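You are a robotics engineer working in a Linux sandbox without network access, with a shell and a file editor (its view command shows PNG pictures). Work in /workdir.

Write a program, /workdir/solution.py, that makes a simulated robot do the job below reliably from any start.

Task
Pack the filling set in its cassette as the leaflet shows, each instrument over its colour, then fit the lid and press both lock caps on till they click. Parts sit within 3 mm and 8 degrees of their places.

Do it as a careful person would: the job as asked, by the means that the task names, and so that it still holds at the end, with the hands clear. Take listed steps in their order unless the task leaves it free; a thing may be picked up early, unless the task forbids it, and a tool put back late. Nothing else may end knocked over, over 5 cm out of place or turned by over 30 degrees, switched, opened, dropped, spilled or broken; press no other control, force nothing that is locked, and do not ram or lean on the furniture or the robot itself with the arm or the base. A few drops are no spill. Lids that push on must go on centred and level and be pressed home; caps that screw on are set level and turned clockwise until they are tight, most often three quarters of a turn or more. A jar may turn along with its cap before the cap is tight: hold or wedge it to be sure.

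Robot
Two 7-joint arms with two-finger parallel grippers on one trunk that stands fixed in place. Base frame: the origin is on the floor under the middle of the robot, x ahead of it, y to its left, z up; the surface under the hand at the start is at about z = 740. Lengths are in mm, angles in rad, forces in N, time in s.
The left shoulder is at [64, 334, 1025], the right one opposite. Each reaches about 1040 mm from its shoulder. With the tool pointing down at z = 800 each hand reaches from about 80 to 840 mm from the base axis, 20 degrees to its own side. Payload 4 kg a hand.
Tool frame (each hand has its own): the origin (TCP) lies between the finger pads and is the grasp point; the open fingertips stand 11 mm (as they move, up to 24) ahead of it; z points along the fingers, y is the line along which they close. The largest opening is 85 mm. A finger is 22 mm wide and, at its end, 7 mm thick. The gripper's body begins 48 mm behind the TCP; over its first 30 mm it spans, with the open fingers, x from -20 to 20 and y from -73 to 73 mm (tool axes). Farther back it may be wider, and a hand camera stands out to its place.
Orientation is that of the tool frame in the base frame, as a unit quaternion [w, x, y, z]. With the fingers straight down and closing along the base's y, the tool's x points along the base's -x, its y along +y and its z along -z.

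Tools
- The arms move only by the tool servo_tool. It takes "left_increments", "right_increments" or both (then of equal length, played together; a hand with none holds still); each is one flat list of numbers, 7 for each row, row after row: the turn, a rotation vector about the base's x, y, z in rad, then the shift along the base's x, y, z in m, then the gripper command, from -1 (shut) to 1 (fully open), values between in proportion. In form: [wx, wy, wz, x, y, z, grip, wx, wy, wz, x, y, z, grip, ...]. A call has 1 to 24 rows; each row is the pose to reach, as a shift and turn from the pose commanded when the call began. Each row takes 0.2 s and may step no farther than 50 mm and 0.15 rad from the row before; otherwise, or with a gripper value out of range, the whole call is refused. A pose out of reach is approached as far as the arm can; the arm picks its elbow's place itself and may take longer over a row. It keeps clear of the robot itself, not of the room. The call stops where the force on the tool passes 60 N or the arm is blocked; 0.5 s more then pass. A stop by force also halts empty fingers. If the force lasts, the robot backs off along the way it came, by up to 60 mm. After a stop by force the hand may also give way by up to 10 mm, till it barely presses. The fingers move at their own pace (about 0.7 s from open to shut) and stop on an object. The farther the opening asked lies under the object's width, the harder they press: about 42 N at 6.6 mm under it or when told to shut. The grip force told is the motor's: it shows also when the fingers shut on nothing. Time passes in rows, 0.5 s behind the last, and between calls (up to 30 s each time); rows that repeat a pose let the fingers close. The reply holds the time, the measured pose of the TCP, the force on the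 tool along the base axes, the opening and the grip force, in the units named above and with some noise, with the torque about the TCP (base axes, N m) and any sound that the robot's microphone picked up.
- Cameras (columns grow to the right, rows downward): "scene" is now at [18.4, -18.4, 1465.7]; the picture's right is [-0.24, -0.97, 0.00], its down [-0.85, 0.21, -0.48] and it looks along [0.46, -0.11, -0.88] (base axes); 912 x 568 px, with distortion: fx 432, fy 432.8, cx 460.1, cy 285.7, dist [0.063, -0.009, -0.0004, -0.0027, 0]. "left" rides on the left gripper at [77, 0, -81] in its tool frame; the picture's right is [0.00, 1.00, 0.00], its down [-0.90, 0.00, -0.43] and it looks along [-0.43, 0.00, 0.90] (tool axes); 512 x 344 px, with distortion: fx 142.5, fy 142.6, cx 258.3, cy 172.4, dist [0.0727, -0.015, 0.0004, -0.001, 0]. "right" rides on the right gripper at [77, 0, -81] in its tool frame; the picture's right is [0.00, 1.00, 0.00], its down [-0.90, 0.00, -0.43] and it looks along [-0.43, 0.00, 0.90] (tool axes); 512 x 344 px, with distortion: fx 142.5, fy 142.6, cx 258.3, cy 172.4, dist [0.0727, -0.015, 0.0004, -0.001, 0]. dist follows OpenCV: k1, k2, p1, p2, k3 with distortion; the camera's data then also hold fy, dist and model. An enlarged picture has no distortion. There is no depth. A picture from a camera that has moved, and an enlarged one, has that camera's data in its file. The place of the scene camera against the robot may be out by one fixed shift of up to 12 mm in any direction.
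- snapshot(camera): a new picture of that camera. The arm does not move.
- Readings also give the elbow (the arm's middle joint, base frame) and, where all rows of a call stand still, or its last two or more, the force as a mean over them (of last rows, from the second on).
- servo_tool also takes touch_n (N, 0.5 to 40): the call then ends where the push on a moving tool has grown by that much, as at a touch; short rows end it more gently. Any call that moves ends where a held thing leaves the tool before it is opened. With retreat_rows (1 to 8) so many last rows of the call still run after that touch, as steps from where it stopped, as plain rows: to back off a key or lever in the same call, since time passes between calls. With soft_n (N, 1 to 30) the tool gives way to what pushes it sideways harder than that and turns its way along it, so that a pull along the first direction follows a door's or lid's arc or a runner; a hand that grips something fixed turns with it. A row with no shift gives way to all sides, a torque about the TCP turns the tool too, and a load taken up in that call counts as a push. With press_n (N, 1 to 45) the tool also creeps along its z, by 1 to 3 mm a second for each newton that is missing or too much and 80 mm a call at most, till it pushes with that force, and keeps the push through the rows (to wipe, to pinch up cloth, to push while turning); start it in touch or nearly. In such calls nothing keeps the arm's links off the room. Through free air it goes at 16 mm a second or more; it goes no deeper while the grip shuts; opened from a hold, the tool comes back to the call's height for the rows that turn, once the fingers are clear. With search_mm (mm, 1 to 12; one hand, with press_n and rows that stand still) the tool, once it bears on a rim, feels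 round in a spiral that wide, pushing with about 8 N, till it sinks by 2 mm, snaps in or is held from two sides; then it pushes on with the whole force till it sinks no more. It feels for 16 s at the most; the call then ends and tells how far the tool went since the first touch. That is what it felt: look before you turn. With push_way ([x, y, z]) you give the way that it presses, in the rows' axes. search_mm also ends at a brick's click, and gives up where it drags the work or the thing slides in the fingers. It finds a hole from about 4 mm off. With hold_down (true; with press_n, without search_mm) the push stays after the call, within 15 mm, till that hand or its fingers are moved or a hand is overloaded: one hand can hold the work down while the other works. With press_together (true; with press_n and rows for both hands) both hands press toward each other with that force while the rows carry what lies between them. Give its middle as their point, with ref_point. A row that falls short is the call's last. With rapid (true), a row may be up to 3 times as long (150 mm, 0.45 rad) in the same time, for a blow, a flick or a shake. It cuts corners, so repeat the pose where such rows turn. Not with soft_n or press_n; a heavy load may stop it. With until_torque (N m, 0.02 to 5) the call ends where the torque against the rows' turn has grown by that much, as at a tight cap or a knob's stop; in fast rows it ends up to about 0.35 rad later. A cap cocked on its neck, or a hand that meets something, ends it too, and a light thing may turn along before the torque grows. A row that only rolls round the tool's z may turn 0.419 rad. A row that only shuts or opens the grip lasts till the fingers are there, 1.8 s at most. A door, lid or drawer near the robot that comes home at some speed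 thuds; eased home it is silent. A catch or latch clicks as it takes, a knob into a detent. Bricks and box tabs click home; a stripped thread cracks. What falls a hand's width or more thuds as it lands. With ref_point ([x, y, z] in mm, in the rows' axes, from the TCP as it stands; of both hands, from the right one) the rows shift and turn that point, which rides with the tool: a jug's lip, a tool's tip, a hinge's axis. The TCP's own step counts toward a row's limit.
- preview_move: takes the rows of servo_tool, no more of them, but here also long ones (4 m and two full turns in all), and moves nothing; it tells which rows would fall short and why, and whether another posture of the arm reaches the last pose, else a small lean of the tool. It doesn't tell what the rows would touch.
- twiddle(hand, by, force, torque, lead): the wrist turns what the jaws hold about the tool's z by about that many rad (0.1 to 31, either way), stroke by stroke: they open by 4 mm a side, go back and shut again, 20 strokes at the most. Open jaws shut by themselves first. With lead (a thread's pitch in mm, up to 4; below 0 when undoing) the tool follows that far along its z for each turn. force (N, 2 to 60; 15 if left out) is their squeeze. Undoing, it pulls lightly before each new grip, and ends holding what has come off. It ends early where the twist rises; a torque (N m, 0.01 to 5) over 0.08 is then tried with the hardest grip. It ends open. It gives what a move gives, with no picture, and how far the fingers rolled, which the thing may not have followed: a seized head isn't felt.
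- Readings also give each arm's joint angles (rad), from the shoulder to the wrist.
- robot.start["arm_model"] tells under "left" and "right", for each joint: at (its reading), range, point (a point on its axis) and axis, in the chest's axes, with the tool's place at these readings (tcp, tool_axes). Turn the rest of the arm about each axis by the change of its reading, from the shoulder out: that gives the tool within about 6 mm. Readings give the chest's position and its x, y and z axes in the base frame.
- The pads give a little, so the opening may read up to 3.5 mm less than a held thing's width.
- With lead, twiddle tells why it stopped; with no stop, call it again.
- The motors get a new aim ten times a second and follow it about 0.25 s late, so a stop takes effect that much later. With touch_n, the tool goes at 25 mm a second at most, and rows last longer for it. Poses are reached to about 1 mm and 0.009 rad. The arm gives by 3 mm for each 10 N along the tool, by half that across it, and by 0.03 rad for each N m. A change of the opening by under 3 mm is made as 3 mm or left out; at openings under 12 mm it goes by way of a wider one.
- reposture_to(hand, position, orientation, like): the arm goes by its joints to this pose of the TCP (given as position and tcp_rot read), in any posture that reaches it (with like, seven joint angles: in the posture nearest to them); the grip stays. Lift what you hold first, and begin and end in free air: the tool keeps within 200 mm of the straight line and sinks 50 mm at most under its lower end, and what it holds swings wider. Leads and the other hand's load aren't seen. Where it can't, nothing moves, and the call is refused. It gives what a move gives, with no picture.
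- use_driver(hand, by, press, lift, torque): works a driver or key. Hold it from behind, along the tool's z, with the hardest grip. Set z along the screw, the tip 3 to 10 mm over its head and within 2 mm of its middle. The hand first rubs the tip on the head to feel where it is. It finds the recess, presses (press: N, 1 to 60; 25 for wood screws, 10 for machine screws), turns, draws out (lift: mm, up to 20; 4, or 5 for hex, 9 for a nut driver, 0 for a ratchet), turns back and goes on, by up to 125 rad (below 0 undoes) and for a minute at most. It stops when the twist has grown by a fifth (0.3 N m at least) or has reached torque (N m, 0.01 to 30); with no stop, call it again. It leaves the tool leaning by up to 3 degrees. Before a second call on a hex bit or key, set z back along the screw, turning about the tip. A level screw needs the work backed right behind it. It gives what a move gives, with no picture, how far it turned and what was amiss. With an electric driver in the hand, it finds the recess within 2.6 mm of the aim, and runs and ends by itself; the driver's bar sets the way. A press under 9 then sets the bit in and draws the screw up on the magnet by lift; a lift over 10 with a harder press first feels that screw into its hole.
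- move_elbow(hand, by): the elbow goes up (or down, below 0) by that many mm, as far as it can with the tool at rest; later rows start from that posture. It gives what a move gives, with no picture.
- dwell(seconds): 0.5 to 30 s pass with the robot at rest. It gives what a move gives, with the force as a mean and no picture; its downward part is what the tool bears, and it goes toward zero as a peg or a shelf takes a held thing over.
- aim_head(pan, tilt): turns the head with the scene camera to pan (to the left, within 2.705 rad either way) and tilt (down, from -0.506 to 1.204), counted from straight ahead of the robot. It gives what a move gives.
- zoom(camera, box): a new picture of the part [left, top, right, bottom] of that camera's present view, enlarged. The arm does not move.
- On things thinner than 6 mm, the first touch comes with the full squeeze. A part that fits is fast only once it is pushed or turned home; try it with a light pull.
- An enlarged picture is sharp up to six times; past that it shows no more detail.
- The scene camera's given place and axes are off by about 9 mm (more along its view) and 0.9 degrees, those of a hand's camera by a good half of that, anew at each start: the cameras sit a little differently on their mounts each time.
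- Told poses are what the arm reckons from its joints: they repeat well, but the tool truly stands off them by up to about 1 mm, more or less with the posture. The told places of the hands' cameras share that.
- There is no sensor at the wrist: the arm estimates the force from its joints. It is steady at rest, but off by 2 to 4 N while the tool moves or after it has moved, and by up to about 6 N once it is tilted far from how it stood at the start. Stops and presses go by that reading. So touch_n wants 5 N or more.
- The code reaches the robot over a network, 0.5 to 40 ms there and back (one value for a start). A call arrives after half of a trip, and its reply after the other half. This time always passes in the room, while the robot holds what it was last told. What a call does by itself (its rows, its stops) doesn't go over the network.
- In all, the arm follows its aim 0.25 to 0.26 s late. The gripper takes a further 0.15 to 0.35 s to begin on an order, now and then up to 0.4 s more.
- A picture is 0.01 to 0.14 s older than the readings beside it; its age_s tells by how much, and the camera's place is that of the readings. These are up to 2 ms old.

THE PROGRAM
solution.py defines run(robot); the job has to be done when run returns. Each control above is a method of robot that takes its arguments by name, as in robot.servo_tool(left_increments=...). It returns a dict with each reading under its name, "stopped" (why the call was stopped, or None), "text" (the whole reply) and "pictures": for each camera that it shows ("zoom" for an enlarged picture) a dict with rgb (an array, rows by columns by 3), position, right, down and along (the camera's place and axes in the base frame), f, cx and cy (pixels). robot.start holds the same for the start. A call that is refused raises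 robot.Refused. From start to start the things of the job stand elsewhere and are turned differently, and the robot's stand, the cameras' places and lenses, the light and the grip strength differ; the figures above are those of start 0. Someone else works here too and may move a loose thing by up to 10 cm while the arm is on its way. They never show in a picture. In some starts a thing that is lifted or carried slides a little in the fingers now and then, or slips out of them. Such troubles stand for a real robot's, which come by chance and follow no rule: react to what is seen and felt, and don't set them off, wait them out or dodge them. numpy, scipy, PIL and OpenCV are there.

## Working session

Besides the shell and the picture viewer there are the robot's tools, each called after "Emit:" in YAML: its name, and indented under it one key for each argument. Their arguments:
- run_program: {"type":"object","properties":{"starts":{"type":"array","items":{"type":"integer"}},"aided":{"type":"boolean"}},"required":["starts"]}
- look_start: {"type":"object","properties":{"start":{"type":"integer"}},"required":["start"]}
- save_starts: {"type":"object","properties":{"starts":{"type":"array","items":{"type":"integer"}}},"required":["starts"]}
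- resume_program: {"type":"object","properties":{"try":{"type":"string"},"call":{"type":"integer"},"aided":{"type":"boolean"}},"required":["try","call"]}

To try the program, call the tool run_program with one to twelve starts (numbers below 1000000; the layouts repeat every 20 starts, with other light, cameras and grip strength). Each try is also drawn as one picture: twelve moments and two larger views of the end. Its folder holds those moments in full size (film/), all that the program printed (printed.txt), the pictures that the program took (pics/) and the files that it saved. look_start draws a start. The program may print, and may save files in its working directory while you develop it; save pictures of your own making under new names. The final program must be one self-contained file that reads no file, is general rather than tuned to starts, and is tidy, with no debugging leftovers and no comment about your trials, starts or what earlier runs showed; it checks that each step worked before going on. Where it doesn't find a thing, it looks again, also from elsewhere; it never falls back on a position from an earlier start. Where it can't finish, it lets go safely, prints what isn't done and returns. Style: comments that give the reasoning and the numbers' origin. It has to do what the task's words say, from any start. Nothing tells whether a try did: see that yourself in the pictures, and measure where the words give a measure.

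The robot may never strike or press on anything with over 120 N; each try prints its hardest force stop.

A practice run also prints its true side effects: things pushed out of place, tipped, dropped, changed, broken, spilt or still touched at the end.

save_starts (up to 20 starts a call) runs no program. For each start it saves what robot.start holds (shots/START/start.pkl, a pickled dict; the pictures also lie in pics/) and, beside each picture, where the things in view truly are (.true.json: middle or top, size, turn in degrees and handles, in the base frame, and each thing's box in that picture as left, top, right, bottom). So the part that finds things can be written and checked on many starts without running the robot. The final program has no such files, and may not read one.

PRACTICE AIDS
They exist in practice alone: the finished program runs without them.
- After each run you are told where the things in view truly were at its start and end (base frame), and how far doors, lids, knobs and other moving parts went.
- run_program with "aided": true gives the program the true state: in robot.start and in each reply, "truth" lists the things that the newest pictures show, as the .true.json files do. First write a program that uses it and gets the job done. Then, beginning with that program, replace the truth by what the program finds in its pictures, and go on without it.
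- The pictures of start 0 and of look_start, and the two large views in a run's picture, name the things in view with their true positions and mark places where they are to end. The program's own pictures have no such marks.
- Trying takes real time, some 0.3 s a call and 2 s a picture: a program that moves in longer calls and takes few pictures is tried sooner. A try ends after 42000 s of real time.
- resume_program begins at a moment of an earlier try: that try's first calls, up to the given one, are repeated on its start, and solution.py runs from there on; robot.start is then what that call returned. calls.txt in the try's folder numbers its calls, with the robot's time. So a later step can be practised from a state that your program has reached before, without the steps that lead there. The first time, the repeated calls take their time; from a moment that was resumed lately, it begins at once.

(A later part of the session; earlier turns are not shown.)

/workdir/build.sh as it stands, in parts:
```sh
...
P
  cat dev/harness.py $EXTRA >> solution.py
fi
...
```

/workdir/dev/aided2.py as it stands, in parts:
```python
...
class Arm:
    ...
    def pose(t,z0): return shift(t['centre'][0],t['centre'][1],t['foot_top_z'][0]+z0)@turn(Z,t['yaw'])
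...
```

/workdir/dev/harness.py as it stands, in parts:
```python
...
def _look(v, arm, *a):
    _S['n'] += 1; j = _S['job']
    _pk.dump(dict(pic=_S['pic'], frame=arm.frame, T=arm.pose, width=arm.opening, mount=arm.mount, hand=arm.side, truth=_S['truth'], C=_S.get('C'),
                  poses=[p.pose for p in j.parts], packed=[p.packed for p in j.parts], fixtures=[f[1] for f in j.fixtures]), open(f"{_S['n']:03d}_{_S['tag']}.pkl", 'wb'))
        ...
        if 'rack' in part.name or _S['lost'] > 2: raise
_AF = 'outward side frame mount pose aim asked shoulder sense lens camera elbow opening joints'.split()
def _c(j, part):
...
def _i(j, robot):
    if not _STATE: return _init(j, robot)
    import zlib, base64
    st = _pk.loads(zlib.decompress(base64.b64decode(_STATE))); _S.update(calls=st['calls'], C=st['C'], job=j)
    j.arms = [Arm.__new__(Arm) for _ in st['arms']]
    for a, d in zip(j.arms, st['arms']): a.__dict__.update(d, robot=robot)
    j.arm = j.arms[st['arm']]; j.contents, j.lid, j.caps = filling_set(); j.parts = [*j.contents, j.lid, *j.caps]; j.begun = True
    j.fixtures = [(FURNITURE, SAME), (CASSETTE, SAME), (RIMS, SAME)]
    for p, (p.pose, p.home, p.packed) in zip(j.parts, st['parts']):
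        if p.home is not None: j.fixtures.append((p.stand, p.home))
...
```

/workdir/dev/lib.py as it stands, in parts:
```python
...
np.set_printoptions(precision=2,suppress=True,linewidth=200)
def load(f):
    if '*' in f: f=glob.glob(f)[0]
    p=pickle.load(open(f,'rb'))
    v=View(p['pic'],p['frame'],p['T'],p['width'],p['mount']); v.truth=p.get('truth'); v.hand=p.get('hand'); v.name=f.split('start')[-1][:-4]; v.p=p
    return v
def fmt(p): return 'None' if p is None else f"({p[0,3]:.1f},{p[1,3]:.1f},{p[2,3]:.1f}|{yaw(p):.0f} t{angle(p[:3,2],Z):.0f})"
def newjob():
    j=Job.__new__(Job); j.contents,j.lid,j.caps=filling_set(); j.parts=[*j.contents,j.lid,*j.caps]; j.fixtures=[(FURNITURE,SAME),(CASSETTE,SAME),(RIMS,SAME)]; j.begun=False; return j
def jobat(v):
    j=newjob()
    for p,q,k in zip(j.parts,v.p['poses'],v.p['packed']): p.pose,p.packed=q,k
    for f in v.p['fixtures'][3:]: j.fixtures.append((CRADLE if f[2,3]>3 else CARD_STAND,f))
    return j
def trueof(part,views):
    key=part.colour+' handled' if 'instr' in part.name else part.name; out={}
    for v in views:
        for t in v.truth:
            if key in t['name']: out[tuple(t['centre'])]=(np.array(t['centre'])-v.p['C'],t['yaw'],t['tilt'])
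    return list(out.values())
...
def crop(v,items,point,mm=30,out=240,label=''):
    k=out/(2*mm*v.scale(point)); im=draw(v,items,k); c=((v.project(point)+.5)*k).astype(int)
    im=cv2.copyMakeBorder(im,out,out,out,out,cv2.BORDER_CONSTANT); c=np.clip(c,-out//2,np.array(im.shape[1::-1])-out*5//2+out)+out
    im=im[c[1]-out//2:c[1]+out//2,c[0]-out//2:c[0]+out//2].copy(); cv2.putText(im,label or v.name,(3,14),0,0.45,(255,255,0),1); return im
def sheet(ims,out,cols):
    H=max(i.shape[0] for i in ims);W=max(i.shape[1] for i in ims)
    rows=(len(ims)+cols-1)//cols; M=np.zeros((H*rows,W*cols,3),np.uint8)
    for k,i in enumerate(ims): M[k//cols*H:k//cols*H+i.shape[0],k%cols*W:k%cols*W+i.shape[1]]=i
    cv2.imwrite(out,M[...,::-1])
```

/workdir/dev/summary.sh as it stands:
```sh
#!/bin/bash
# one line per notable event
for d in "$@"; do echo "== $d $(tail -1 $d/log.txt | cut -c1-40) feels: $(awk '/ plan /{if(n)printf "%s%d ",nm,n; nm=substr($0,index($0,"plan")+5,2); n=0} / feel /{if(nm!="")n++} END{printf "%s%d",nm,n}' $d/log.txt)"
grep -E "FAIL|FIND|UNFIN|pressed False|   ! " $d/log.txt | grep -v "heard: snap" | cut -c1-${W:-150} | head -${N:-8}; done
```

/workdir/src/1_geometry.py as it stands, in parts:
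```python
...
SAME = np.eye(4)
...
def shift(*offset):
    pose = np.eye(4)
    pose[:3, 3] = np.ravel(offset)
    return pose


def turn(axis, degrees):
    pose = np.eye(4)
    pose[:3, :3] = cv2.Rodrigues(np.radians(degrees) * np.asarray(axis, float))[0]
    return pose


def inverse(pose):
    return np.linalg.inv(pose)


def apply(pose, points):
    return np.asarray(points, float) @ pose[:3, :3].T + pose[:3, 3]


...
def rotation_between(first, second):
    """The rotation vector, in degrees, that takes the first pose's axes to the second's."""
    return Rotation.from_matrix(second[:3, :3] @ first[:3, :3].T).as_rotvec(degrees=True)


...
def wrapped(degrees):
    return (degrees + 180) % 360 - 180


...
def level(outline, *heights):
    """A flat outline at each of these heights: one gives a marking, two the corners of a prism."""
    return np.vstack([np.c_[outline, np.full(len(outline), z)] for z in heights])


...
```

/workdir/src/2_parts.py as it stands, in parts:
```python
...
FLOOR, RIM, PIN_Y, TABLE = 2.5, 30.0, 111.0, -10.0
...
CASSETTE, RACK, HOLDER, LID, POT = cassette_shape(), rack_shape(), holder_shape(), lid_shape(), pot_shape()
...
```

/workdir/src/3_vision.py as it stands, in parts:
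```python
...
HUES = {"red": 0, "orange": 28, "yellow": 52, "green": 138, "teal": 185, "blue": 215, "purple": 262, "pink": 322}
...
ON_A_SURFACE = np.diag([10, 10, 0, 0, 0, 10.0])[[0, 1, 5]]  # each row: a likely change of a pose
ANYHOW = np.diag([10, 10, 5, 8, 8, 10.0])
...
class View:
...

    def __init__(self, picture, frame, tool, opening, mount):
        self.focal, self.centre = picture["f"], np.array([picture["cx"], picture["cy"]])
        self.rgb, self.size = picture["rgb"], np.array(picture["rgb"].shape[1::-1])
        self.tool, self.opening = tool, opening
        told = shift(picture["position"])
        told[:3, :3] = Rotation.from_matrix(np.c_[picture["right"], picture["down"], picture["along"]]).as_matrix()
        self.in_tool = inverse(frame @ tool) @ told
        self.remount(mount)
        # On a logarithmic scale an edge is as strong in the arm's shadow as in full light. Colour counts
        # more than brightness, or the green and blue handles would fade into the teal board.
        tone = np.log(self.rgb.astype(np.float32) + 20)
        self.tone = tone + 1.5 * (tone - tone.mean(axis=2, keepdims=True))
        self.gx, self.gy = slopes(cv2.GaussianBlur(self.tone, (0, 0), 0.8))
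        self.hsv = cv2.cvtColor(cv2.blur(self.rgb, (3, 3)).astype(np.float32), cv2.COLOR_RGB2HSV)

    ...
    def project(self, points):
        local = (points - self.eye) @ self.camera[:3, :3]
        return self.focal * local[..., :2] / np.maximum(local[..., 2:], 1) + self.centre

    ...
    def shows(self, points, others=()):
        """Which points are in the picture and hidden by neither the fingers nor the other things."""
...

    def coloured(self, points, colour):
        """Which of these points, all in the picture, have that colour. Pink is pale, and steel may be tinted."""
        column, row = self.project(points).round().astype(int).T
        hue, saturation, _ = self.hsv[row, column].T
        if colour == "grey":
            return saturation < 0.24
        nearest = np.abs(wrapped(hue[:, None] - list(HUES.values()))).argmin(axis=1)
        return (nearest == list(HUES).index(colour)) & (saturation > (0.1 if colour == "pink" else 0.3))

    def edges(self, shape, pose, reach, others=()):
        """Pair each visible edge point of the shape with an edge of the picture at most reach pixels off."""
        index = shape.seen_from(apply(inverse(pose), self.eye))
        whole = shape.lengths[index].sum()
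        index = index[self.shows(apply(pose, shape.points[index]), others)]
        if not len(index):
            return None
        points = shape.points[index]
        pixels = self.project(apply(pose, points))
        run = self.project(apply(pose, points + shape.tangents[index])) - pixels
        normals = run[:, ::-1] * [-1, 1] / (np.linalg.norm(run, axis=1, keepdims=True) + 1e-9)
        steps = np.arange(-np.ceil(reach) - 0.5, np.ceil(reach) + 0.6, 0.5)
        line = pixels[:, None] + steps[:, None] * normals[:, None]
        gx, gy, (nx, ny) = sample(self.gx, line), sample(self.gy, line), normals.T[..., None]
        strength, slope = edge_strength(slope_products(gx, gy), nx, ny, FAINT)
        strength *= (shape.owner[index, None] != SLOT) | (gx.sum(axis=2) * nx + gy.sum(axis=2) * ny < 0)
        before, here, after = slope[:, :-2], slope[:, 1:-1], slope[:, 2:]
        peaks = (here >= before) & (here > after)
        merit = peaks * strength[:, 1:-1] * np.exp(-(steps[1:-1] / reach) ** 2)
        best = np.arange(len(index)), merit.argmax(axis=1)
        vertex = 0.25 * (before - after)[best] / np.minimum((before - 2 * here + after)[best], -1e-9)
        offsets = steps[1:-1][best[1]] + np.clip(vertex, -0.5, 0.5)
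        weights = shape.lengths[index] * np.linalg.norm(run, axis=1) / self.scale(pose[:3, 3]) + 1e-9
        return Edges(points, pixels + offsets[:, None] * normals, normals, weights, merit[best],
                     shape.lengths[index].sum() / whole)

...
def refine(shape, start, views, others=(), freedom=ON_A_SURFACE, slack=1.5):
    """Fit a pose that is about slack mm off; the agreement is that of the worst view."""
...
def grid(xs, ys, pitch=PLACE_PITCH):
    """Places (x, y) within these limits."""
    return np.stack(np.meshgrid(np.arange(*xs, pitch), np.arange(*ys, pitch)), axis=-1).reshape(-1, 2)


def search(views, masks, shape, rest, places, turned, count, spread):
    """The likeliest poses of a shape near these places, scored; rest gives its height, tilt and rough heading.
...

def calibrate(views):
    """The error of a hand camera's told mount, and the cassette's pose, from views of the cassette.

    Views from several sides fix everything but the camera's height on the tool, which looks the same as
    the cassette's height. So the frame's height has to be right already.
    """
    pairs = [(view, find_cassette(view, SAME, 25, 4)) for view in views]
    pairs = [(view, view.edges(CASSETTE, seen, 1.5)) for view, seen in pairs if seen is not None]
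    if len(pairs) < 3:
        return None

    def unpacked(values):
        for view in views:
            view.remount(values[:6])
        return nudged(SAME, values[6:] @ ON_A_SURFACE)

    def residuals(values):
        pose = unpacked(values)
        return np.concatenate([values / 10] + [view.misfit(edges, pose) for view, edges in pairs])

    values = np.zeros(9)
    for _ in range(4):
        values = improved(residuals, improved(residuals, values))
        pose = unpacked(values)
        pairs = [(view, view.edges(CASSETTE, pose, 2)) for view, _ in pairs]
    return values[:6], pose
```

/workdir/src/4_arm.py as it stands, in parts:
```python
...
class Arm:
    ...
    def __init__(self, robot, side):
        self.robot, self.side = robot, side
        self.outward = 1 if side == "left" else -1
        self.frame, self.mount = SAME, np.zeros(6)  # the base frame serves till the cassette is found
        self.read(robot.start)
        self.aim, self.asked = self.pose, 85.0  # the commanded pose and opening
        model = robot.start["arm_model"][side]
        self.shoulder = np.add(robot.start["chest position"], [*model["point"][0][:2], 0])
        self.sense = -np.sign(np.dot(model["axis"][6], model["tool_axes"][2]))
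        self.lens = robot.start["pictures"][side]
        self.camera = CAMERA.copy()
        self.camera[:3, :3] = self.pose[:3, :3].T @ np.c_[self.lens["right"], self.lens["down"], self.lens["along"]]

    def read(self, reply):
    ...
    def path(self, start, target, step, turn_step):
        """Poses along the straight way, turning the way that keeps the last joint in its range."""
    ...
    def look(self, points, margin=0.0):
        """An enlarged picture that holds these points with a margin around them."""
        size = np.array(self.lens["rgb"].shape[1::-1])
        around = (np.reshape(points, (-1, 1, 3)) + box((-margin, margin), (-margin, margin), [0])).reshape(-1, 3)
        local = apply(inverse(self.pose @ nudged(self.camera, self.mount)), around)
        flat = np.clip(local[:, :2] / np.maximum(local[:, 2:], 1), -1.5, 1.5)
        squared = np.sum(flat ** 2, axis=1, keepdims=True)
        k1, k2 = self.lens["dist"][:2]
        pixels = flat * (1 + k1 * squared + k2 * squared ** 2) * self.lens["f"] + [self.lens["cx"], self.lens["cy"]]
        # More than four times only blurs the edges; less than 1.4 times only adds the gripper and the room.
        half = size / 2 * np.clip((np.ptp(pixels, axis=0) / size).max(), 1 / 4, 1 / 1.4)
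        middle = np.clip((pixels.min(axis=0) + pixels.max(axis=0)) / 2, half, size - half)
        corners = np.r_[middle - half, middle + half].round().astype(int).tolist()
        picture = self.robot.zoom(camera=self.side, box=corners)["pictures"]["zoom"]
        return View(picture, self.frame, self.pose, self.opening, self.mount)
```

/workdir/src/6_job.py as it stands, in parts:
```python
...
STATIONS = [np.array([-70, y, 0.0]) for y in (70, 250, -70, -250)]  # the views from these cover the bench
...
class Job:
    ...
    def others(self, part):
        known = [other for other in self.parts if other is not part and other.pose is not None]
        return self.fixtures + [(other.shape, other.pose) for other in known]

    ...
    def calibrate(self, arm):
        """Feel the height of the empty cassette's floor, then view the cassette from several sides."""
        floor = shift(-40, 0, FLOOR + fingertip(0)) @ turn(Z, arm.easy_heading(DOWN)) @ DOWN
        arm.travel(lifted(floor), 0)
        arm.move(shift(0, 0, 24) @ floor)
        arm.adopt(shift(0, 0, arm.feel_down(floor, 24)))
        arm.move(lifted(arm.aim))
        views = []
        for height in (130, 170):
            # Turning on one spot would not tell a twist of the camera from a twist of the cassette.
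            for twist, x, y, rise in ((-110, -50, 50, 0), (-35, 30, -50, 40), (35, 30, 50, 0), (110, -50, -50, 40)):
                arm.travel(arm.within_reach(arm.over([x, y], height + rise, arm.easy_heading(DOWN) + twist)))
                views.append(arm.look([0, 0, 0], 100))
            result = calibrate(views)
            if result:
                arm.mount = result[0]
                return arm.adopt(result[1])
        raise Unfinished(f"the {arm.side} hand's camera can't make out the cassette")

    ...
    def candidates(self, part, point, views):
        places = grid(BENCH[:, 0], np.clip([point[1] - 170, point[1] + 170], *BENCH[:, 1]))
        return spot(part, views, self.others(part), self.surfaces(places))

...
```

Emit:
run_program:
  starts: [110,117,115]
  aided: true

```text
start 110: the program ran to its end; ended at 708 s after 562 calls; force stops 0; side effects: none; picture: runs/018_start110/film.png
truly, at the start (base frame, mm): small bur holder middle [341.0, -100.0, 762.0], turned -90.0 degrees; small steel pot middle [226.0, -160.0, 751.0], turned -91.0 degrees; indicator card middle [291.0, -100.0, 762.0], turned -90.0 degrees; notched rack middle [338.0, 20.0, 759.0], turned 0.0 degrees; notched rack middle [288.0, 20.0, 759.0], turned 0.0 degrees; red handled mirror middle [361.0, -291.0, 763.0], turned -90.0 degrees; orange handled probe middle [451.0, -290.0, 763.0], turned -90.0 degrees; yellow handled probe middle [540.0, -289.0, 763.0], turned -90.0 degrees; green handled excavator middle [316.0, -277.0, 763.0], turned -90.0 degrees; blue handled plugger middle [496.0, -277.0, 763.0], turned -90.0 degrees; purple handled burnisher middle [406.0, -277.0, 763.0], turned -90.0 degrees; slotted steel lid middle [449.0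, 203.0, 760.0], turned 0.0 degrees; lock cap middle [288.0, 235.0, 757.0], turned -90.0 degrees; lock cap middle [288.0, 165.0, 757.0], turned -90.0 degrees; filling set cassette middle [474.0, -35.0, 771.0], turned -90.0 degrees; work board middle [416.0, -35.0, 751.0], turned -90.0 degrees
truly, at the end (base frame, mm): small bur holder middle [551.0, 22.0, 765.0], turned -90.0 degrees; small steel pot middle [550.0, -98.0, 765.0], turned 74.0 degrees; indicator card middle [551.0, -41.0, 765.0], turned -90.0 degrees; notched rack middle [459.0, 8.0, 762.0], turned -90.0 degrees; notched rack middle [459.0, -76.0, 762.0], turned -90.0 degrees; red handled mirror middle [399.0, -49.0, 766.0], turned -90.0 degrees; orange handled probe middle [423.0, -48.0, 766.0], turned -90.0 degrees; yellow handled probe middle [445.0, -47.0, 766.0], turned -90.0 degrees; green handled excavator middle [471.0, -34.0, 766.0], turned -90.0 degrees; blue handled plugger middle [495.0, -35.0, 766.0], turned -90.0 degrees; purple handled burnisher middle [519.0, -34.0, 766.0], turned -90.0 degrees; slotted steel lid middle [474.0, -34.0, 790.0], turned -90.0 degrees; lock cap middle [474.0, -145.0, 791.0], turned -30.0 degrees; lock cap middle [473.0, 77.0, 791.0], turned -82.0 degrees; orange t-shirt middle [725.0, 370.0, 779.0], its own corners (two of the hem, then the upper outer ends) [[644.0, 375.0, 746.0], [720.0, 393.0, 745.0], [741.0, 272.0, 745.0], [664.0, 443.0, 747.0]], the middle of its top edge [817.0, 318.0, 746.0], 17% lying open; linen tub middle [716.0, 360.0, 782.0], turned -90.0 degrees
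The set is packed and locked.

start 117: the program ran to its end; ended at 197 s after 113 calls; force stops 0; side effects: none; picture: runs/018_start117/film.png
truly, at the start (base frame, mm): small bur holder middle [444.0, -139.0, 762.0], turned 11.0 degrees; small steel pot middle [325.0, 10.0, 751.0], turned 87.0 degrees; indicator card middle [391.0, -100.0, 762.0], turned -90.0 degrees; notched rack middle [438.0, 20.0, 759.0], turned 0.0 degrees; notched rack middle [388.0, 20.0, 759.0], turned 0.0 degrees; red handled mirror middle [461.0, -291.0, 763.0], turned -90.0 degrees; orange handled probe middle [551.0, -290.0, 763.0], turned -90.0 degrees; yellow handled probe middle [640.0, -289.0, 763.0], turned -90.0 degrees; green handled excavator middle [416.0, -277.0, 763.0], turned -90.0 degrees; blue handled plugger middle [596.0, -277.0, 763.0], turned -90.0 degrees; purple handled burnisher middle [506.0, -277.0, 763.0], turned -90.0 degrees; slotted steel lid middle [549.0, 203.0, 760.0], turned 0.0 degrees; lock cap middle [401.0, 248.0, 757.0], turned -26.0 degrees; lock cap middle [402.0, 149.0, 757.0], turned 36.0 degrees; filling set cassette middle [574.0, -35.0, 771.0], turned -90.0 degrees; work board middle [516.0, -35.0, 751.0], turned -90.0 degrees
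truly, at the end (base frame, mm): small bur holder middle [444.0, -139.0, 762.0], turned 11.0 degrees; small steel pot middle [325.0, 10.0, 751.0], turned 87.0 degrees; indicator card middle [391.0, -100.0, 762.0], turned -90.0 degrees; notched rack middle [438.0, 20.0, 759.0], turned 0.0 degrees; notched rack middle [388.0, 20.0, 759.0], turned 0.0 degrees; red handled mirror middle [461.0, -291.0, 763.0], turned -90.0 degrees; orange handled probe middle [551.0, -290.0, 763.0], turned -90.0 degrees; yellow handled probe middle [640.0, -289.0, 763.0], turned -90.0 degrees; green handled excavator middle [416.0, -277.0, 763.0], turned -90.0 degrees; blue handled plugger middle [596.0, -277.0, 763.0], turned -90.0 degrees; purple handled burnisher middle [506.0, -277.0, 763.0], turned -90.0 degrees; slotted steel lid middle [549.0, 203.0, 760.0], turned 0.0 degrees; lock cap middle [401.0, 248.0, 757.0], turned -26.0 degrees; lock cap middle [402.0, 149.0, 757.0], turned 36.0 degrees; linen tub middle [816.0, 360.0, 782.0], turned -90.0 degrees; orange t-shirt middle [825.0, 370.0, 779.0], its own corners (two of the hem, then the upper outer ends) [[744.0, 375.0, 746.0], [820.0, 393.0, 745.0], [841.0, 272.0, 745.0], [764.0, 443.0, 747.0]], the middle of its top edge [917.0, 318.0, 746.0], 17% lying open
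Stopped: the bur holder is not to be seen
Not done: notched rack, notched rack, red instrument, orange instrument, yellow instrument, green instrument, blue instrument, purple instrument, card, pot, bur holder, lid, lock cap, lock cap

start 115: the program ran to its end; ended at 740 s after 644 calls; force stops 0; side effects: none; picture: runs/018_start115/film.png
truly, at the start (base frame, mm): small bur holder middle [341.0, -150.0, 762.0], turned -90.0 degrees; small steel pot middle [243.0, -229.0, 756.0], turned 119.0 degrees; indicator card middle [291.0, -150.0, 762.0], turned -90.0 degrees; notched rack middle [338.0, -30.0, 759.0], turned 0.0 degrees; notched rack middle [292.0, -1.0, 759.0], turned 173.0 degrees; red handled mirror middle [361.0, -341.0, 763.0], turned -90.0 degrees; orange handled probe middle [451.0, -340.0, 763.0], turned -90.0 degrees; yellow handled probe middle [540.0, -339.0, 763.0], turned -90.0 degrees; green handled excavator middle [316.0, -327.0, 763.0], turned -90.0 degrees; blue handled plugger middle [496.0, -327.0, 763.0], turned -90.0 degrees; purple handled burnisher middle [406.0, -327.0, 763.0], turned -90.0 degrees; slotted steel lid middle [449.0, 153.0, 760.0], turned 0.0 degrees; lock cap middle [302.0, 215.0, 757.0], turned 93.0 degrees; lock cap middle [295.0, 138.0, 757.0], turned 23.0 degrees; work board middle [416.0, -85.0, 751.0], turned -90.0 degrees; filling set cassette middle [474.0, -85.0, 771.0], turned -90.0 degrees
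truly, at the end (base frame, mm): small bur holder middle [552.0, -28.0, 765.0], turned -90.0 degrees; small steel pot middle [552.0, -148.0, 765.0], turned -26.0 degrees; indicator card middle [552.0, -90.0, 765.0], turned -90.0 degrees; notched rack middle [460.0, -126.0, 762.0], turned -90.0 degrees; notched rack middle [460.0, -42.0, 762.0], turned 90.0 degrees; red handled mirror middle [400.0, -99.0, 766.0], turned -90.0 degrees; orange handled probe middle [424.0, -98.0, 766.0], turned -90.0 degrees; yellow handled probe middle [446.0, -97.0, 766.0], turned -90.0 degrees; green handled excavator middle [472.0, -84.0, 766.0], turned -90.0 degrees; blue handled plugger middle [496.0, -84.0, 766.0], turned -90.0 degrees; purple handled burnisher middle [520.0, -85.0, 766.0], turned -90.0 degrees; slotted steel lid middle [475.0, -85.0, 790.0], turned -90.0 degrees; lock cap middle [475.0, -195.0, 791.0], turned -178.0 degrees; lock cap middle [475.0, 27.0, 791.0], turned 44.0 degrees; orange t-shirt middle [725.0, 320.0, 779.0], its own corners (two of the hem, then the upper outer ends) [[644.0, 325.0, 746.0], [720.0, 343.0, 745.0], [741.0, 222.0, 745.0], [664.0, 393.0, 747.0]], the middle of its top edge [817.0, 268.0, 746.0], 17% lying open; linen tub middle [716.0, 310.0, 782.0], turned -90.0 degrees
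The set is packed and locked.
```

```bash
cd /workdir && N=6 dev/summary.sh runs/018_start110 runs/018_start115; cut -c1-200 runs/018_start117/log.txt | grep -E "cal|bur|inspect" | head -30; ls runs/018_start117/*.pkl | xargs -n1 basename | tr '\n' ' '
```

```text
== runs/018_start110 [ 562  707.5] end 1137s feels: no1 no1 re1 or1 ye1 gr1 bl1 pu1 ca3 po1 po1 po1 bu1 li1 lo3 lo3
[  84  152.9] FIND pot (-235.4,-123.4,1.0|-175.9 t90) [([-248, -125, 1], -91.0, 91)]
[ 434  571.4]    ! servo_tool stopped in row 6 (left hand): the held thing left the tool; the commanded pose is now the measured one ['stopped in row 
[ 434  571.4]    MOVE FAILED [ 0.29 -0.13  1.01] [-0.08 -0.03 -0.37] [0.496, 0.518, 0.26, 1.932, -0.199, 0.716, -0.113]
[ 434  571.4] LOWER FAILED lid 0.0
[ 442  580.2] FIND lid (-23.7,236.7,0.0|-0.6 t0) [([-24, 237, 10], 0.0, 0)]
== runs/018_start115 [ 644  739.9] end 1223s feels: no1 no5 re1 or3 ye3 gr3 bl1 pu3 ca14 po1 po1 bu1 li1 lo3 lo3
[  91  156.2] FIND pot (-225.4,-143.7,-4.2|179.1 t32) [([-231, -144, 6], 119.0, 32)]
[  31   54.3] cal left [ 2.56  1.77 -6.53  0.08 -0.31  0.03] [0.31 1.58 0.27] 0.1
[  38   67.4] inspect [-70.  70.   0.] () left
[  42   70.4] inspect [-70. 250.   0.] () left
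[  69  101.8] cal right [ 7.5  -0.13 -9.71  0.09 -0.33 -0.22] [0.09 1.61 0.17] 0.06
[  74  112.8] inspect [-70. -70.   0.] () right
[  78  115.8] inspect [ -70. -250.    0.] () right
[  82  149.8] inspect [77. 56.  0.] () right
[  89  161.1] inspect [-70.  70.   0.] () left
[  96  170.7] inspect [-70. -70.   0.] () right
[ 103  182.1] inspect [-70. 250.   0.] () left
[ 110  191.8] inspect [ -70. -250.    0.] () right
001_survey.pkl 002_calibrate.pkl 003_calibrate.pkl 004_calibrate.pkl 005_calibrate.pkl 006_inspect.pkl 007_inspect.pkl 008_inspect.pkl 009_inspect.pkl 010_calibrate.pkl 011_calibrate.pkl 012_calibrate.pkl 013_calibrate.pkl 014_inspect.pkl 015_inspect.pkl 016_inspect.pkl 017_inspect.pkl 018_inspect.pkl 019_inspect.pkl 020_inspect.pkl 021_inspect.pkl 022_inspect.pkl 023_inspect.pkl 024_inspect.pkl 025_inspect.pkl 026_inspect.pkl 027_inspect.pkl 
```

```bash
cd /workdir && cat > /tmp/h.py <<'E'
exec(open('/workdir/dev/lib.py').read())
V=[load(f'runs/018_start117/{n:03d}_*.pkl') for n in (14,15)]
j=jobat(load('runs/018_start117/027_*.pkl')); p=j.parts[10]
T=shift(-130,-104,0)@turn(Z,11)
ims=[]
for v in V:
    core=apply(T,HOLDER.core); c,r=v.project(core).round().astype(int).T
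    print(np.median(v.hsv[r,c],0), v.coloured(core,'pink').mean(), v.shows(core,j.others(p)).mean())
    ims.append(crop(v,[],T[:3,3],45,300)); ims.append(crop(v,[(HOLDER,T)],T[:3,3],45,300))
f=refine(HOLDER,T,V,j.others(p),slack=3); print(f.agreement,fmt(f.pose))
print([(round(f.agreement,2),fmt(f.pose)) for f in j.candidates(p,STATIONS[2],V)[:3]])
sheet(ims,'pics/h.png',4)
E
OMP_NUM_THREADS=1 python /tmp/h.py
```

```text
[346.21   0.43 179.5 ] 0.0 1.0
[341.38   0.26 254.  ] 0.27310924369747897 1.0
0.7000726052138693 (-130.1,-104.1,0.0|11 t0)
[(np.float64(0.17), '(-130.1,-104.1,0.0|-169 t0)'), (np.float64(0.09), '(-115.7,-101.4,0.0|-169 t0)')]
```

View /workdir/pics/h.png

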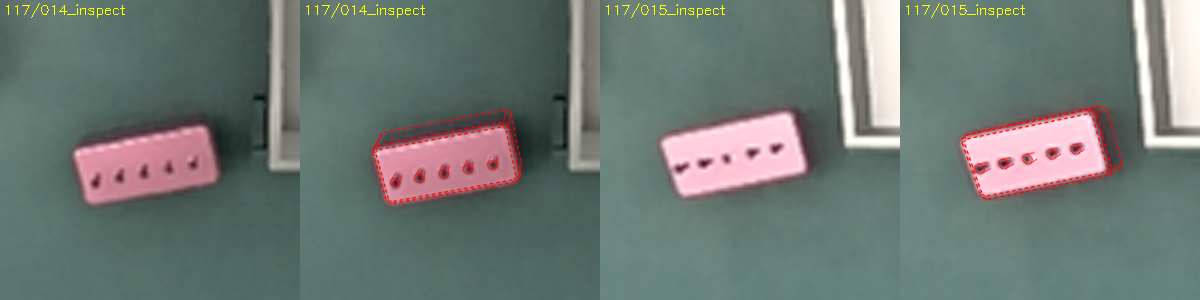

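```bash
cd /workdir && cat > dev/t_hue.py <<'E'
exec(open('/workdir/dev/lib.py').read())
R=defaultdict(list); W=defaultdict(list); casts=[]
for d in sorted(glob.glob('runs/01[1-8]_start*')):
    F=sorted(glob.glob(d+'/[0-9]*_*.pkl'))
    try:
        after=[f for f in F if 'sight' in f or 'take' in f] or F[-1:]
        P=pickle.load(open(after[0],'rb'))['poses']
    except Exception as e: continue
    j=newjob()
    if '117' in d: P[10]=shift(-130,-104,0)@turn(Z,11)
    gain={}
    for f in F[:20]:
        if 'calib' in f:
            v=load(f); q=level(grid((-80,50),(-90,90),5),FLOOR); q=q[(abs(q[:,1])>33)&v.shows(q)]
            c,r=v.project(q).round().astype(int).T; px=v.rgb[r,c].astype(float); px=px[(px.max(1)<250)&(px.min(1)>40)]
            if len(px)>20: gain.setdefault(v.hand,[]).append(np.median(px/px.mean(1,keepdims=True),0))
        elif 'inspect' in f:
            v=load(f)
            if v.hand not in gain: continue
            g=np.median(gain[v.hand],0); casts.append(g)
            items=[(p.colour if p.colour!='grey' else p.name,apply(q,p.shape.core)) for p,q in zip(j.parts,P) if q is not None]+[('teal',level(grid((-205,-120),(-170,-130),5),0))]
            for name,core in items:
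                s=v.shows(core)
                if s.mean()<.8: continue
                c,r=v.project(core[s]).round().astype(int).T; px=np.median(v.rgb[r,c].astype(np.float32),0)
                for D,k in((R,1),(W,g)): D[name].append(cv2.cvtColor((px/k).astype(np.float32)[None,None],cv2.COLOR_RGB2HSV)[0,0])
print('cast',np.min(casts,0),np.max(casts,0))
for k in R:
    o=''
    for D in(R,W):
        a=np.array(D[k]); h=a[:,0] if k not in HUES else HUES[k]+wrapped(a[:,0]-HUES[k])
        o+=f" | h {np.percentile(h,[0,3,50,97,100]).round().astype(int)} s {np.percentile(a[:,1],[0,3,50,97,100]).round(2)}"
    print(k[:7],len(a),o)
E
OMP_NUM_THREADS=1 python dev/t_hue.py
```

```text
cast [0.88 1.   0.95] [1.04 1.04 1.1 ]
notched 98  | h [ 31  36 149 210 211] s [0.02 0.02 0.07 0.27 0.31] | h [ 19  23  36 177 180] s [0.03 0.03 0.05 0.22 0.26]
card 54  | h [ 27  36 128 199 208] s [0.01 0.03 0.08 0.17 0.18] | h [ 13  21  47  99 112] s [0.03 0.04 0.07 0.09 0.11]
pink 55  | h [182 300 328 344 347] s [0.   0.07 0.26 0.42 0.44] | h [180 311 336 341 347] s [0.05 0.12 0.29 0.43 0.43]
lock ca 142  | h [  0  16 195 240 330] s [0.   0.01 0.06 0.18 0.36] | h [  0   2 262 356 358] s [0.   0.01 0.03 0.07 0.32]
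pot 70  | h [ 35  43 180 210 213] s [0.03 0.04 0.11 0.22 0.37] | h [ 45  61 166 256 319] s [0.   0.01 0.04 0.17 0.31]
teal 95  | h [165 166 182 191 194] s [0.27 0.28 0.38 0.45 0.49] | h [177 178 180 182 185] s [0.29 0.3  0.32 0.35 0.37]
red 64  | h [-1  0  3  4  4] s [0.61 0.63 0.69 0.75 0.76] | h [2 2 2 3 3] s [0.62 0.69 0.71 0.73 0.74]
yellow 59  | h [44 44 51 57 58] s [0.61 0.61 0.66 0.73 0.73] | h [45 46 46 48 49] s [0.66 0.68 0.69 0.7  0.71]
green 67  | h [122 123 135 145 146] s [0.44 0.44 0.51 0.54 0.55] | h [129 130 132 134 134] s [0.44 0.45 0.47 0.49 0.5 ]
blue 58  | h [213 213 215 217 217] s [0.58 0.59 0.66 0.71 0.71] | h [215 215 216 217 217] s [0.59 0.62 0.63 0.64 0.65]
purple 58  | h [252 253 262 280 281] s [0.4  0.41 0.45 0.5  0.51] | h [266 268 270 272 272] s [0.41 0.44 0.45 0.47 0.47]
orange 44  | h [24 25 29 30 30] s [0.7  0.71 0.75 0.8  0.81] | h [25 25 26 27 28] s [0.75 0.76 0.77 0.78 0.79]
lid 49  | h [ 56  68 172 207 216] s [0.01 0.03 0.07 0.15 0.17] | h [  4   5  91 357 359] s [0.   0.01 0.02 0.03 0.06]
```

```bash
cd /workdir && python - <<'E'
def sub(f,a,b):
    s=open(f).read(); assert s.count(a)==1,(f,a,s.count(a)); open(f,'w').write(s.replace(a,b))
def between(f,a,b,new):
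    s=open(f).read(); i=s.index(a); j=s.index(b,i) if b else len(s); open(f,'w').write(s[:i]+new+s[j:])
f='src/3_vision.py'
between(f,'HUES = ','FAINT','''# Colours as measured once the camera's cast is taken out: hues in degrees, and the board's red, green and blue.
HUES = {"red": 2, "orange": 26, "yellow": 47, "green": 132, "blue": 216, "purple": 270, "pink": 330}
TEAL = np.array([0.68, 1, 1])
''')
sub(f,'def __init__(self, picture, frame, tool, opening, mount):','def __init__(self, picture, frame, tool, opening, mount, cast):')
sub(f,'''cv2.cvtColor(cv2.blur(self.rgb, (3, 3)).astype(np.float32), cv2.COLOR_RGB2HSV)''','''cv2.cvtColor(cv2.blur((self.rgb / cast).astype(np.float32), (3, 3)), cv2.COLOR_RGB2HSV)''')
between(f,'    def coloured(','    def edges(','''    def pick(self, image, points):
        """The image's values at these points, all of which are in the picture."""
        column, row = self.project(points).round().astype(int).T
        return image[row, column]

    def coloured(self, points, colour):
        """Which of these points have that colour. The board's saturation is 0.32, and pink pales in bright light."""
        hue, saturation, _ = self.pick(self.hsv, points).T
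        if colour == "grey":
            return saturation < 0.22
        spread, least = (30, 0.08) if colour == "pink" else (12, 0.3)
        return (np.abs(wrapped(hue - HUES[colour])) < spread) & (saturation > least)

''')
sub(f,'def calibrate(views):','''def colour_cast(views):
    """The cast of a camera and the light, from the strip of bare board on the cassette's right."""
    strip = level(grid((-140, 100), (-170, -105)), 0)
    return np.median(np.vstack([view.pick(view.rgb, strip[view.shows(strip)]) for view in views]), axis=0) / TEAL


def calibrate(views):''')
f='src/4_arm.py'
sub(f,'''        self.frame, self.mount = SAME, np.zeros(6)  # the base frame serves till the cassette is found''','''        self.frame = SAME  # the base frame serves till the cassette is found
        self.mount, self.cast = np.zeros(6), np.ones(3)  # the camera's errors''')
sub(f,'self.opening, self.mount)','self.opening, self.mount, self.cast)')
sub('src/6_job.py','arm.mount = result[0]','arm.mount, arm.cast = result[0], colour_cast(views)')
sub('dev/harness.py',"mount=arm.mount,","mount=arm.mount, cast=arm.cast,")
sub('dev/harness.py',"frame mount pose","frame mount cast pose")
sub('dev/harness.py',"a.__dict__.update(d, robot=robot)","a.__dict__.update({'cast': np.ones(3)}, **d, robot=robot)")
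sub('dev/lib.py',"def load(f):","""@lru_cache(None)
def castof(d,hand):
    V=[load(f,np.ones(3)) for f in sorted(glob.glob(d+'/*calibrate.pkl'))]; V=[v for v in V if v.hand==hand]
    return colour_cast(V) if V else np.ones(3)
def load(f,cast=None):""")
sub('dev/lib.py',"p['width'],p['mount'])","p['width'],p['mount'],cast if cast is not None else p['cast'] if 'cast' in p else castof(os.path.dirname(f),p['hand']))")
s=open('dev/t_hue.py').read()
a=s.index("        if 'calib' in f:"); b=s.index("            items=")
s=s[:a]+"""        if 'calib' in f:
            v=load(f,np.ones(3)); q=level(grid((-140,100),(-170,-105)),0); gain[v.hand]=gain.get(v.hand,0)+v.shows(q).sum()
        elif 'inspect' in f:
            v=load(f); casts.append([gain[v.hand]]*3)
"""+s[b:]
a=s.index("                c,r=v.project(core[s])"); 
s=s[:a]+"""                R[name].append([*np.median(v.pick(v.hsv,core[s]),0)[:2],v.coloured(core[s],name if name in HUES else 'grey').mean()])
print('points',np.min(casts))
for k in R:
    a=np.array(R[k]); h=a[:,0] if k not in HUES else HUES[k]+wrapped(a[:,0]-HUES[k]); P=[0,3,50,97,100]
    print(k[:7],len(a),np.percentile(h,P).round().astype(int),np.percentile(a[:,1],P).round(2),'share',np.percentile(a[:,2],P).round(2))
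"""
open('dev/t_hue.py','w').write(s)
E
OMP_NUM_THREADS=1 python dev/t_hue.py
```

```text
points 4023
notched 98 [ 16  18  42 179 181] [0.03 0.03 0.05 0.21 0.24] share [0.17 0.74 1.   1.   1.  ]
card 54 [ 13  17  70 131 143] [0.04 0.04 0.06 0.09 0.1 ] share [1. 1. 1. 1. 1.]
pink 55 [181 300 334 342 351] [0.05 0.13 0.27 0.42 0.44] share [0.16 0.59 1.   1.   1.  ]
lock ca 142 [ 12  33 192 349 353] [0.01 0.01 0.04 0.09 0.3 ] share [0.   0.8  0.97 1.   1.  ]
pot 70 [ 50  62 168 212 227] [0.01 0.02 0.05 0.11 0.3 ] share [0.42 0.64 1.   1.   1.  ]
teal 95 [179 179 180 182 183] [0.3  0.31 0.33 0.37 0.39] share [0.   0.   0.01 0.03 0.03]
red 64 [2 2 2 3 3] [0.62 0.68 0.7  0.72 0.72] share [0.78 1.   1.   1.   1.  ]
yellow 59 [46 46 48 51 51] [0.64 0.65 0.68 0.69 0.69] share [0.85 1.   1.   1.   1.  ]
green 67 [132 132 133 136 136] [0.43 0.45 0.48 0.5  0.51] share [0.59 0.99 1.   1.   1.  ]
blue 58 [214 214 215 216 217] [0.6  0.62 0.63 0.65 0.66] share [0.84 1.   1.   1.   1.  ]
purple 58 [261 262 267 270 270] [0.38 0.44 0.45 0.46 0.47] share [0.56 0.95 1.   1.   1.  ]
orange 44 [25 26 27 29 29] [0.74 0.74 0.76 0.77 0.78] share [1. 1. 1. 1. 1.]
lid 49 [  9  18 159 270 302] [0.02 0.02 0.04 0.08 0.09] share [0.75 0.76 1.   1.   1.  ]
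```

```bash
cd /workdir && sed -i 's/"purple": 270/"purple": 267/' src/3_vision.py && cut -c1-150 runs/018_start115/log.txt | sed -n '/plan card/,/packed card/p' | grep -v "true \["; cut -c1-130 runs/018_start115/log.txt | sed -n '/packed notch/,/packed yellow/p' | grep -E "feel|held|packed"
```

```text
[ 373  446.1] plan card right (-183.9,-64.8,0.0|-90.1 t0) (77.0,-6.0,2.5|-90.0 t0) w 1.8 lean 0 0
[ 375  448.6]    follow #52 0.72 (-183.9,-64.8,0.0|-90.1 t0) -> (-183.5,-63.4,0.0|-89.8 t0)
[ 377  450.2]    follow #53 0.73 (-183.5,-63.4,0.0|-89.8 t0) -> (-183.7,-63.3,0.0|-90.1 t0)
[ 379  453.8]    grip 0 1.7 35.6
[ 382  457.6]    follow #54 0.77 (0.0,0.0,0.0|-0.0 t0) -> (-0.1,-0.1,0.0|0.0 t0)
[ 382  457.6]      inhand 0.45 [0.0, -0.4, 0.0, 0.0, -0.0, -0.0] slid 0.62 [-1.3, -0.4, 3.2, -3.9, 3.5, 2.7]
[ 382  457.6]      held (77.1,-5.9,59.9|-90.0 t0) [77.2 -5.9 71.9] 1.7 [([79, -6, 71], -90.0, 1)]
[ 386  462.7]    feel 4.03 off [0.56 0.32] lag 2.53 F [1.2, -0.9, 5.0] w 1.7
[ 390  466.1]    feel 4.03 off [0.31 0.42] lag 2.53 F [1.0, -0.9, 5.2] w 1.7
[ 393  468.7]    feel 4.23 off [0.01 0.52] lag 1.23 F [2.3, 0.5, 2.0] w 1.7
[ 397  472.0]    feel 4.03 off [0.06 0.32] lag 2.53 F [0.3, 0.0, 5.6] w 1.7
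[ 401  475.4]    feel 4.13 off [0.26 0.22] lag 2.63 F [0.1, -0.4, 5.2] w 1.7
[ 405  478.7]    feel 4.13 off [ 0.61 -0.29] lag 2.63 F [0.1, 0.4, 5.8] w 1.7
[ 409  482.0]    feel 4.03 off [0.01 0.12] lag 2.53 F [0.6, 1.2, 4.2] w 1.7
[ 413  485.4]    feel 4.13 off [-0.04  0.02] lag 2.63 F [0.7, -0.6, 4.8] w 1.7
[ 417  488.7]    feel 4.13 off [0.16 0.02] lag 2.63 F [0.9, -0.4, 5.3] w 1.7
[ 421  492.0]    feel 4.13 off [-0.24  0.42] lag 2.63 F [0.1, -0.4, 3.9] w 1.7
[ 425  495.4]    feel 3.93 off [0.16 0.32] lag 2.43 F [0.3, -0.5, 3.3] w 1.7
[ 429  498.7]    feel 3.93 off [0.16 0.01] lag 2.43 F [0.0, -0.8, 5.2] w 1.7
[ 434  502.8]    feel 0.33 off [0.36 0.02] lag 0.33 F [2.3, -0.1, 2.2] w 1.7
[ 438  506.6]    feel 0.82 off [0.26 0.14] lag 0.82 F [1.6, -0.2, 1.8] w 1.7
[ 440  508.9]    grip 5.3 4.8 0.1
[ 443  511.4]    follow #55 0.70 (77.0,-6.0,2.5|-90.0 t0) -> (77.0,-5.2,2.5|-90.1 t0)
[ 443  511.4] packed card (77.0,-5.2,2.5|-90.1 t0)
[ 116  186.1] packed notched rack (-14.3,-42.7,2.5|-0.0 t0)
[ 128  201.2]      held (-16.0,42.5,60.0|0.0 t0) [-16.   42.5  64. ] 11.5 [([-14, -42, 12], -90.0, 0), ([-13, 42, 70], 90.0, 0)]
[ 135  208.5]    feel 4.10 off [-0.41  0.22] lag 2.1 F [-0.2, -0.7, 4.3] w 11.5
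[ 143  215.2]    feel 4.10 off [-0.31  0.32] lag 2.1 F [-0.9, 0.4, 3.9] w 11.5
[ 151  221.9]    feel 3.70 off [-0.62  0.92] lag 1.7 F [0.2, 0.3, 5.0] w 11.5
[ 159  228.5]    feel 4.60 off [-0.11  0.72] lag 2.6 F [0.1, -1.0, 6.5] w 11.5
[ 169  236.8]    feel -0.20 off [0.19 0.52] lag 1.8 F [1.4, -0.2, 4.5] w 11.5
[ 174  241.9] packed notched rack (-15.0,42.0,2.5|0.4 t0)
[ 186  257.4]      held (-75.9,0.9,66.7|-90.1 t0) [-75.9   0.9  66.7] 10.1 [([-74, -14, 67], -90.0, 0)]
[ 195  265.9]    feel -0.04 off [ 0.02 -0.53] lag 1.96 F [-0.3, 0.8, 4.4] w 10.1
[ 200  270.6] packed red instrument (-74.7,-1.3,15.5|-90.0 t0)
[ 210  283.8]      held (-51.2,-0.1,65.7|-90.0 t0) [-51.2  -0.1  65.7] 10.1 [([-49, -14, 65], -90.0, 1)]
[ 216  290.0]    feel 6.06 off [-0.02  0.49] lag 2.06 F [-0.2, 0.9, 6.3] w 10.1
[ 222  295.3]    feel 8.66 off [0.38 0.79] lag 2.66 F [0.3, 0.0, 5.9] w 10.1
[ 232  303.5]    feel 0.76 off [ 0.08 -0.31] lag 2.76 F [1.1, 1.1, 7.2] w 10.1
[ 237  308.5] packed orange instrument (-51.2,-0.3,15.5|-90.6 t0)
[ 247  321.3]      held (-27.3,0.3,66.2|-89.8 t0) [-27.3   0.3  66.2] 10.1 [([-27, -13, 66], -90.0, 0)]
[ 253  327.6]    feel 5.96 off [-0.09  0.39] lag 1.96 F [-1.0, 0.5, 5.3] w 10.1
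[ 259  332.9]    feel 7.66 off [-0.09  0.49] lag 1.66 F [0.0, 0.7, 2.8] w 10.1
[ 269  341.0]    feel 0.26 off [-0.29  0.19] lag 2.26 F [-0.6, 0.2, 5.7] w 10.1
[ 274  345.7] packed yellow instrument (-27.7,-0.6,15.5|-90.6 t0)
```

```bash
cd /workdir && cat > dev/t_refit.py <<'E'
exec(open('/workdir/dev/lib.py').read())
import re
rows=[]
for d in sys.argv[1:]:
    L=open(d+'/log.txt').read().split('\n'); name=None
    for i,l in enumerate(L):
        if ' plan ' in l: name=l.split(' plan ')[1].split()[0]; seat=re.findall(r'\((\S+?),(\S+?),',l)[1]
        m=re.search(r'held \((\S+),(\S+),(\S+)\|(\S+) ',l)
        if not m or name in('lid','lock'): continue
        f=re.search(r'follow #(\d+) \S+ \S+ \S+ -> \((\S+),(\S+),\S+\|(\S+) ',L[i-2])
        v=load(f"{d}/{int(f[1]):03d}_*.pkl"); j=jobat(v)
        p=[p for p in j.parts if p.name.startswith(name) and not p.packed][0]
        A=shift(float(f[2]),float(f[3]),0)@turn(Z,float(f[4]))
        H=A@shift(*map(float,m.groups()[:3]))@turn(Z,float(m[4]))   # held pose in the view's frame
        c=[t for t in v.truth if 'cassette' in t['name']]; T=trueof(p,[v])
        if not c or not T: continue
        t=min(T,key=lambda t:abs(t[0][2]-65))[0]-(np.array(c[0]['centre'])-v.p['C'])
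        others=[(o.shape,o.pose) for o in j.parts if o.packed]+[(p.shape,H)]
        out=[]
        for free in (ON_A_SURFACE,np.diag([10,10,5,0,0,10.])[[0,1,2,5]],ANYHOW):
            F=refine(CASSETTE,A,[v],others,free); e=apply(inverse(F.pose)@H,p.shape.middle*[0,0,1])
            out+=list(t[:2]-e[:2])
        if 'instr' in p.name: out[1]=out[3]=out[5]=np.nan
        rows.append((d[-3:],name,out,[F.pose[2,3],*rotation_between(SAME,F.pose)[:2]]))
for d in dict.fromkeys(r[0] for r in rows):
    a=np.array([r[2] for r in rows if r[0]==d]); print(d,len(a),'mean',np.nanmean(a,0).round(1),'sd',np.nanstd(a,0).round(1),'z,tilt',np.mean([r[3] for r in rows if r[0]==d],0))
a=np.array([r[2] for r in rows]); print('rms',np.sqrt(np.nanmedian(a**2,0))*1.48, np.nanmean(a,0))
E
export OMP_NUM_THREADS=1; python dev/t_refit.py runs/018_start110 runs/018_start115 runs/015_start{88,94,97,99} runs/014_start63 runs/013_start60 2>&1 | grep -v Warn
```

```text
Traceback (most recent call last):
  File "/workdir/dev/t_refit.py", line 11, in <module>
    v=load(f"{d}/{int(f[1]):03d}_*.pkl"); j=jobat(v)
                      ~^^^
TypeError: 'NoneType' object is not subscriptable
```

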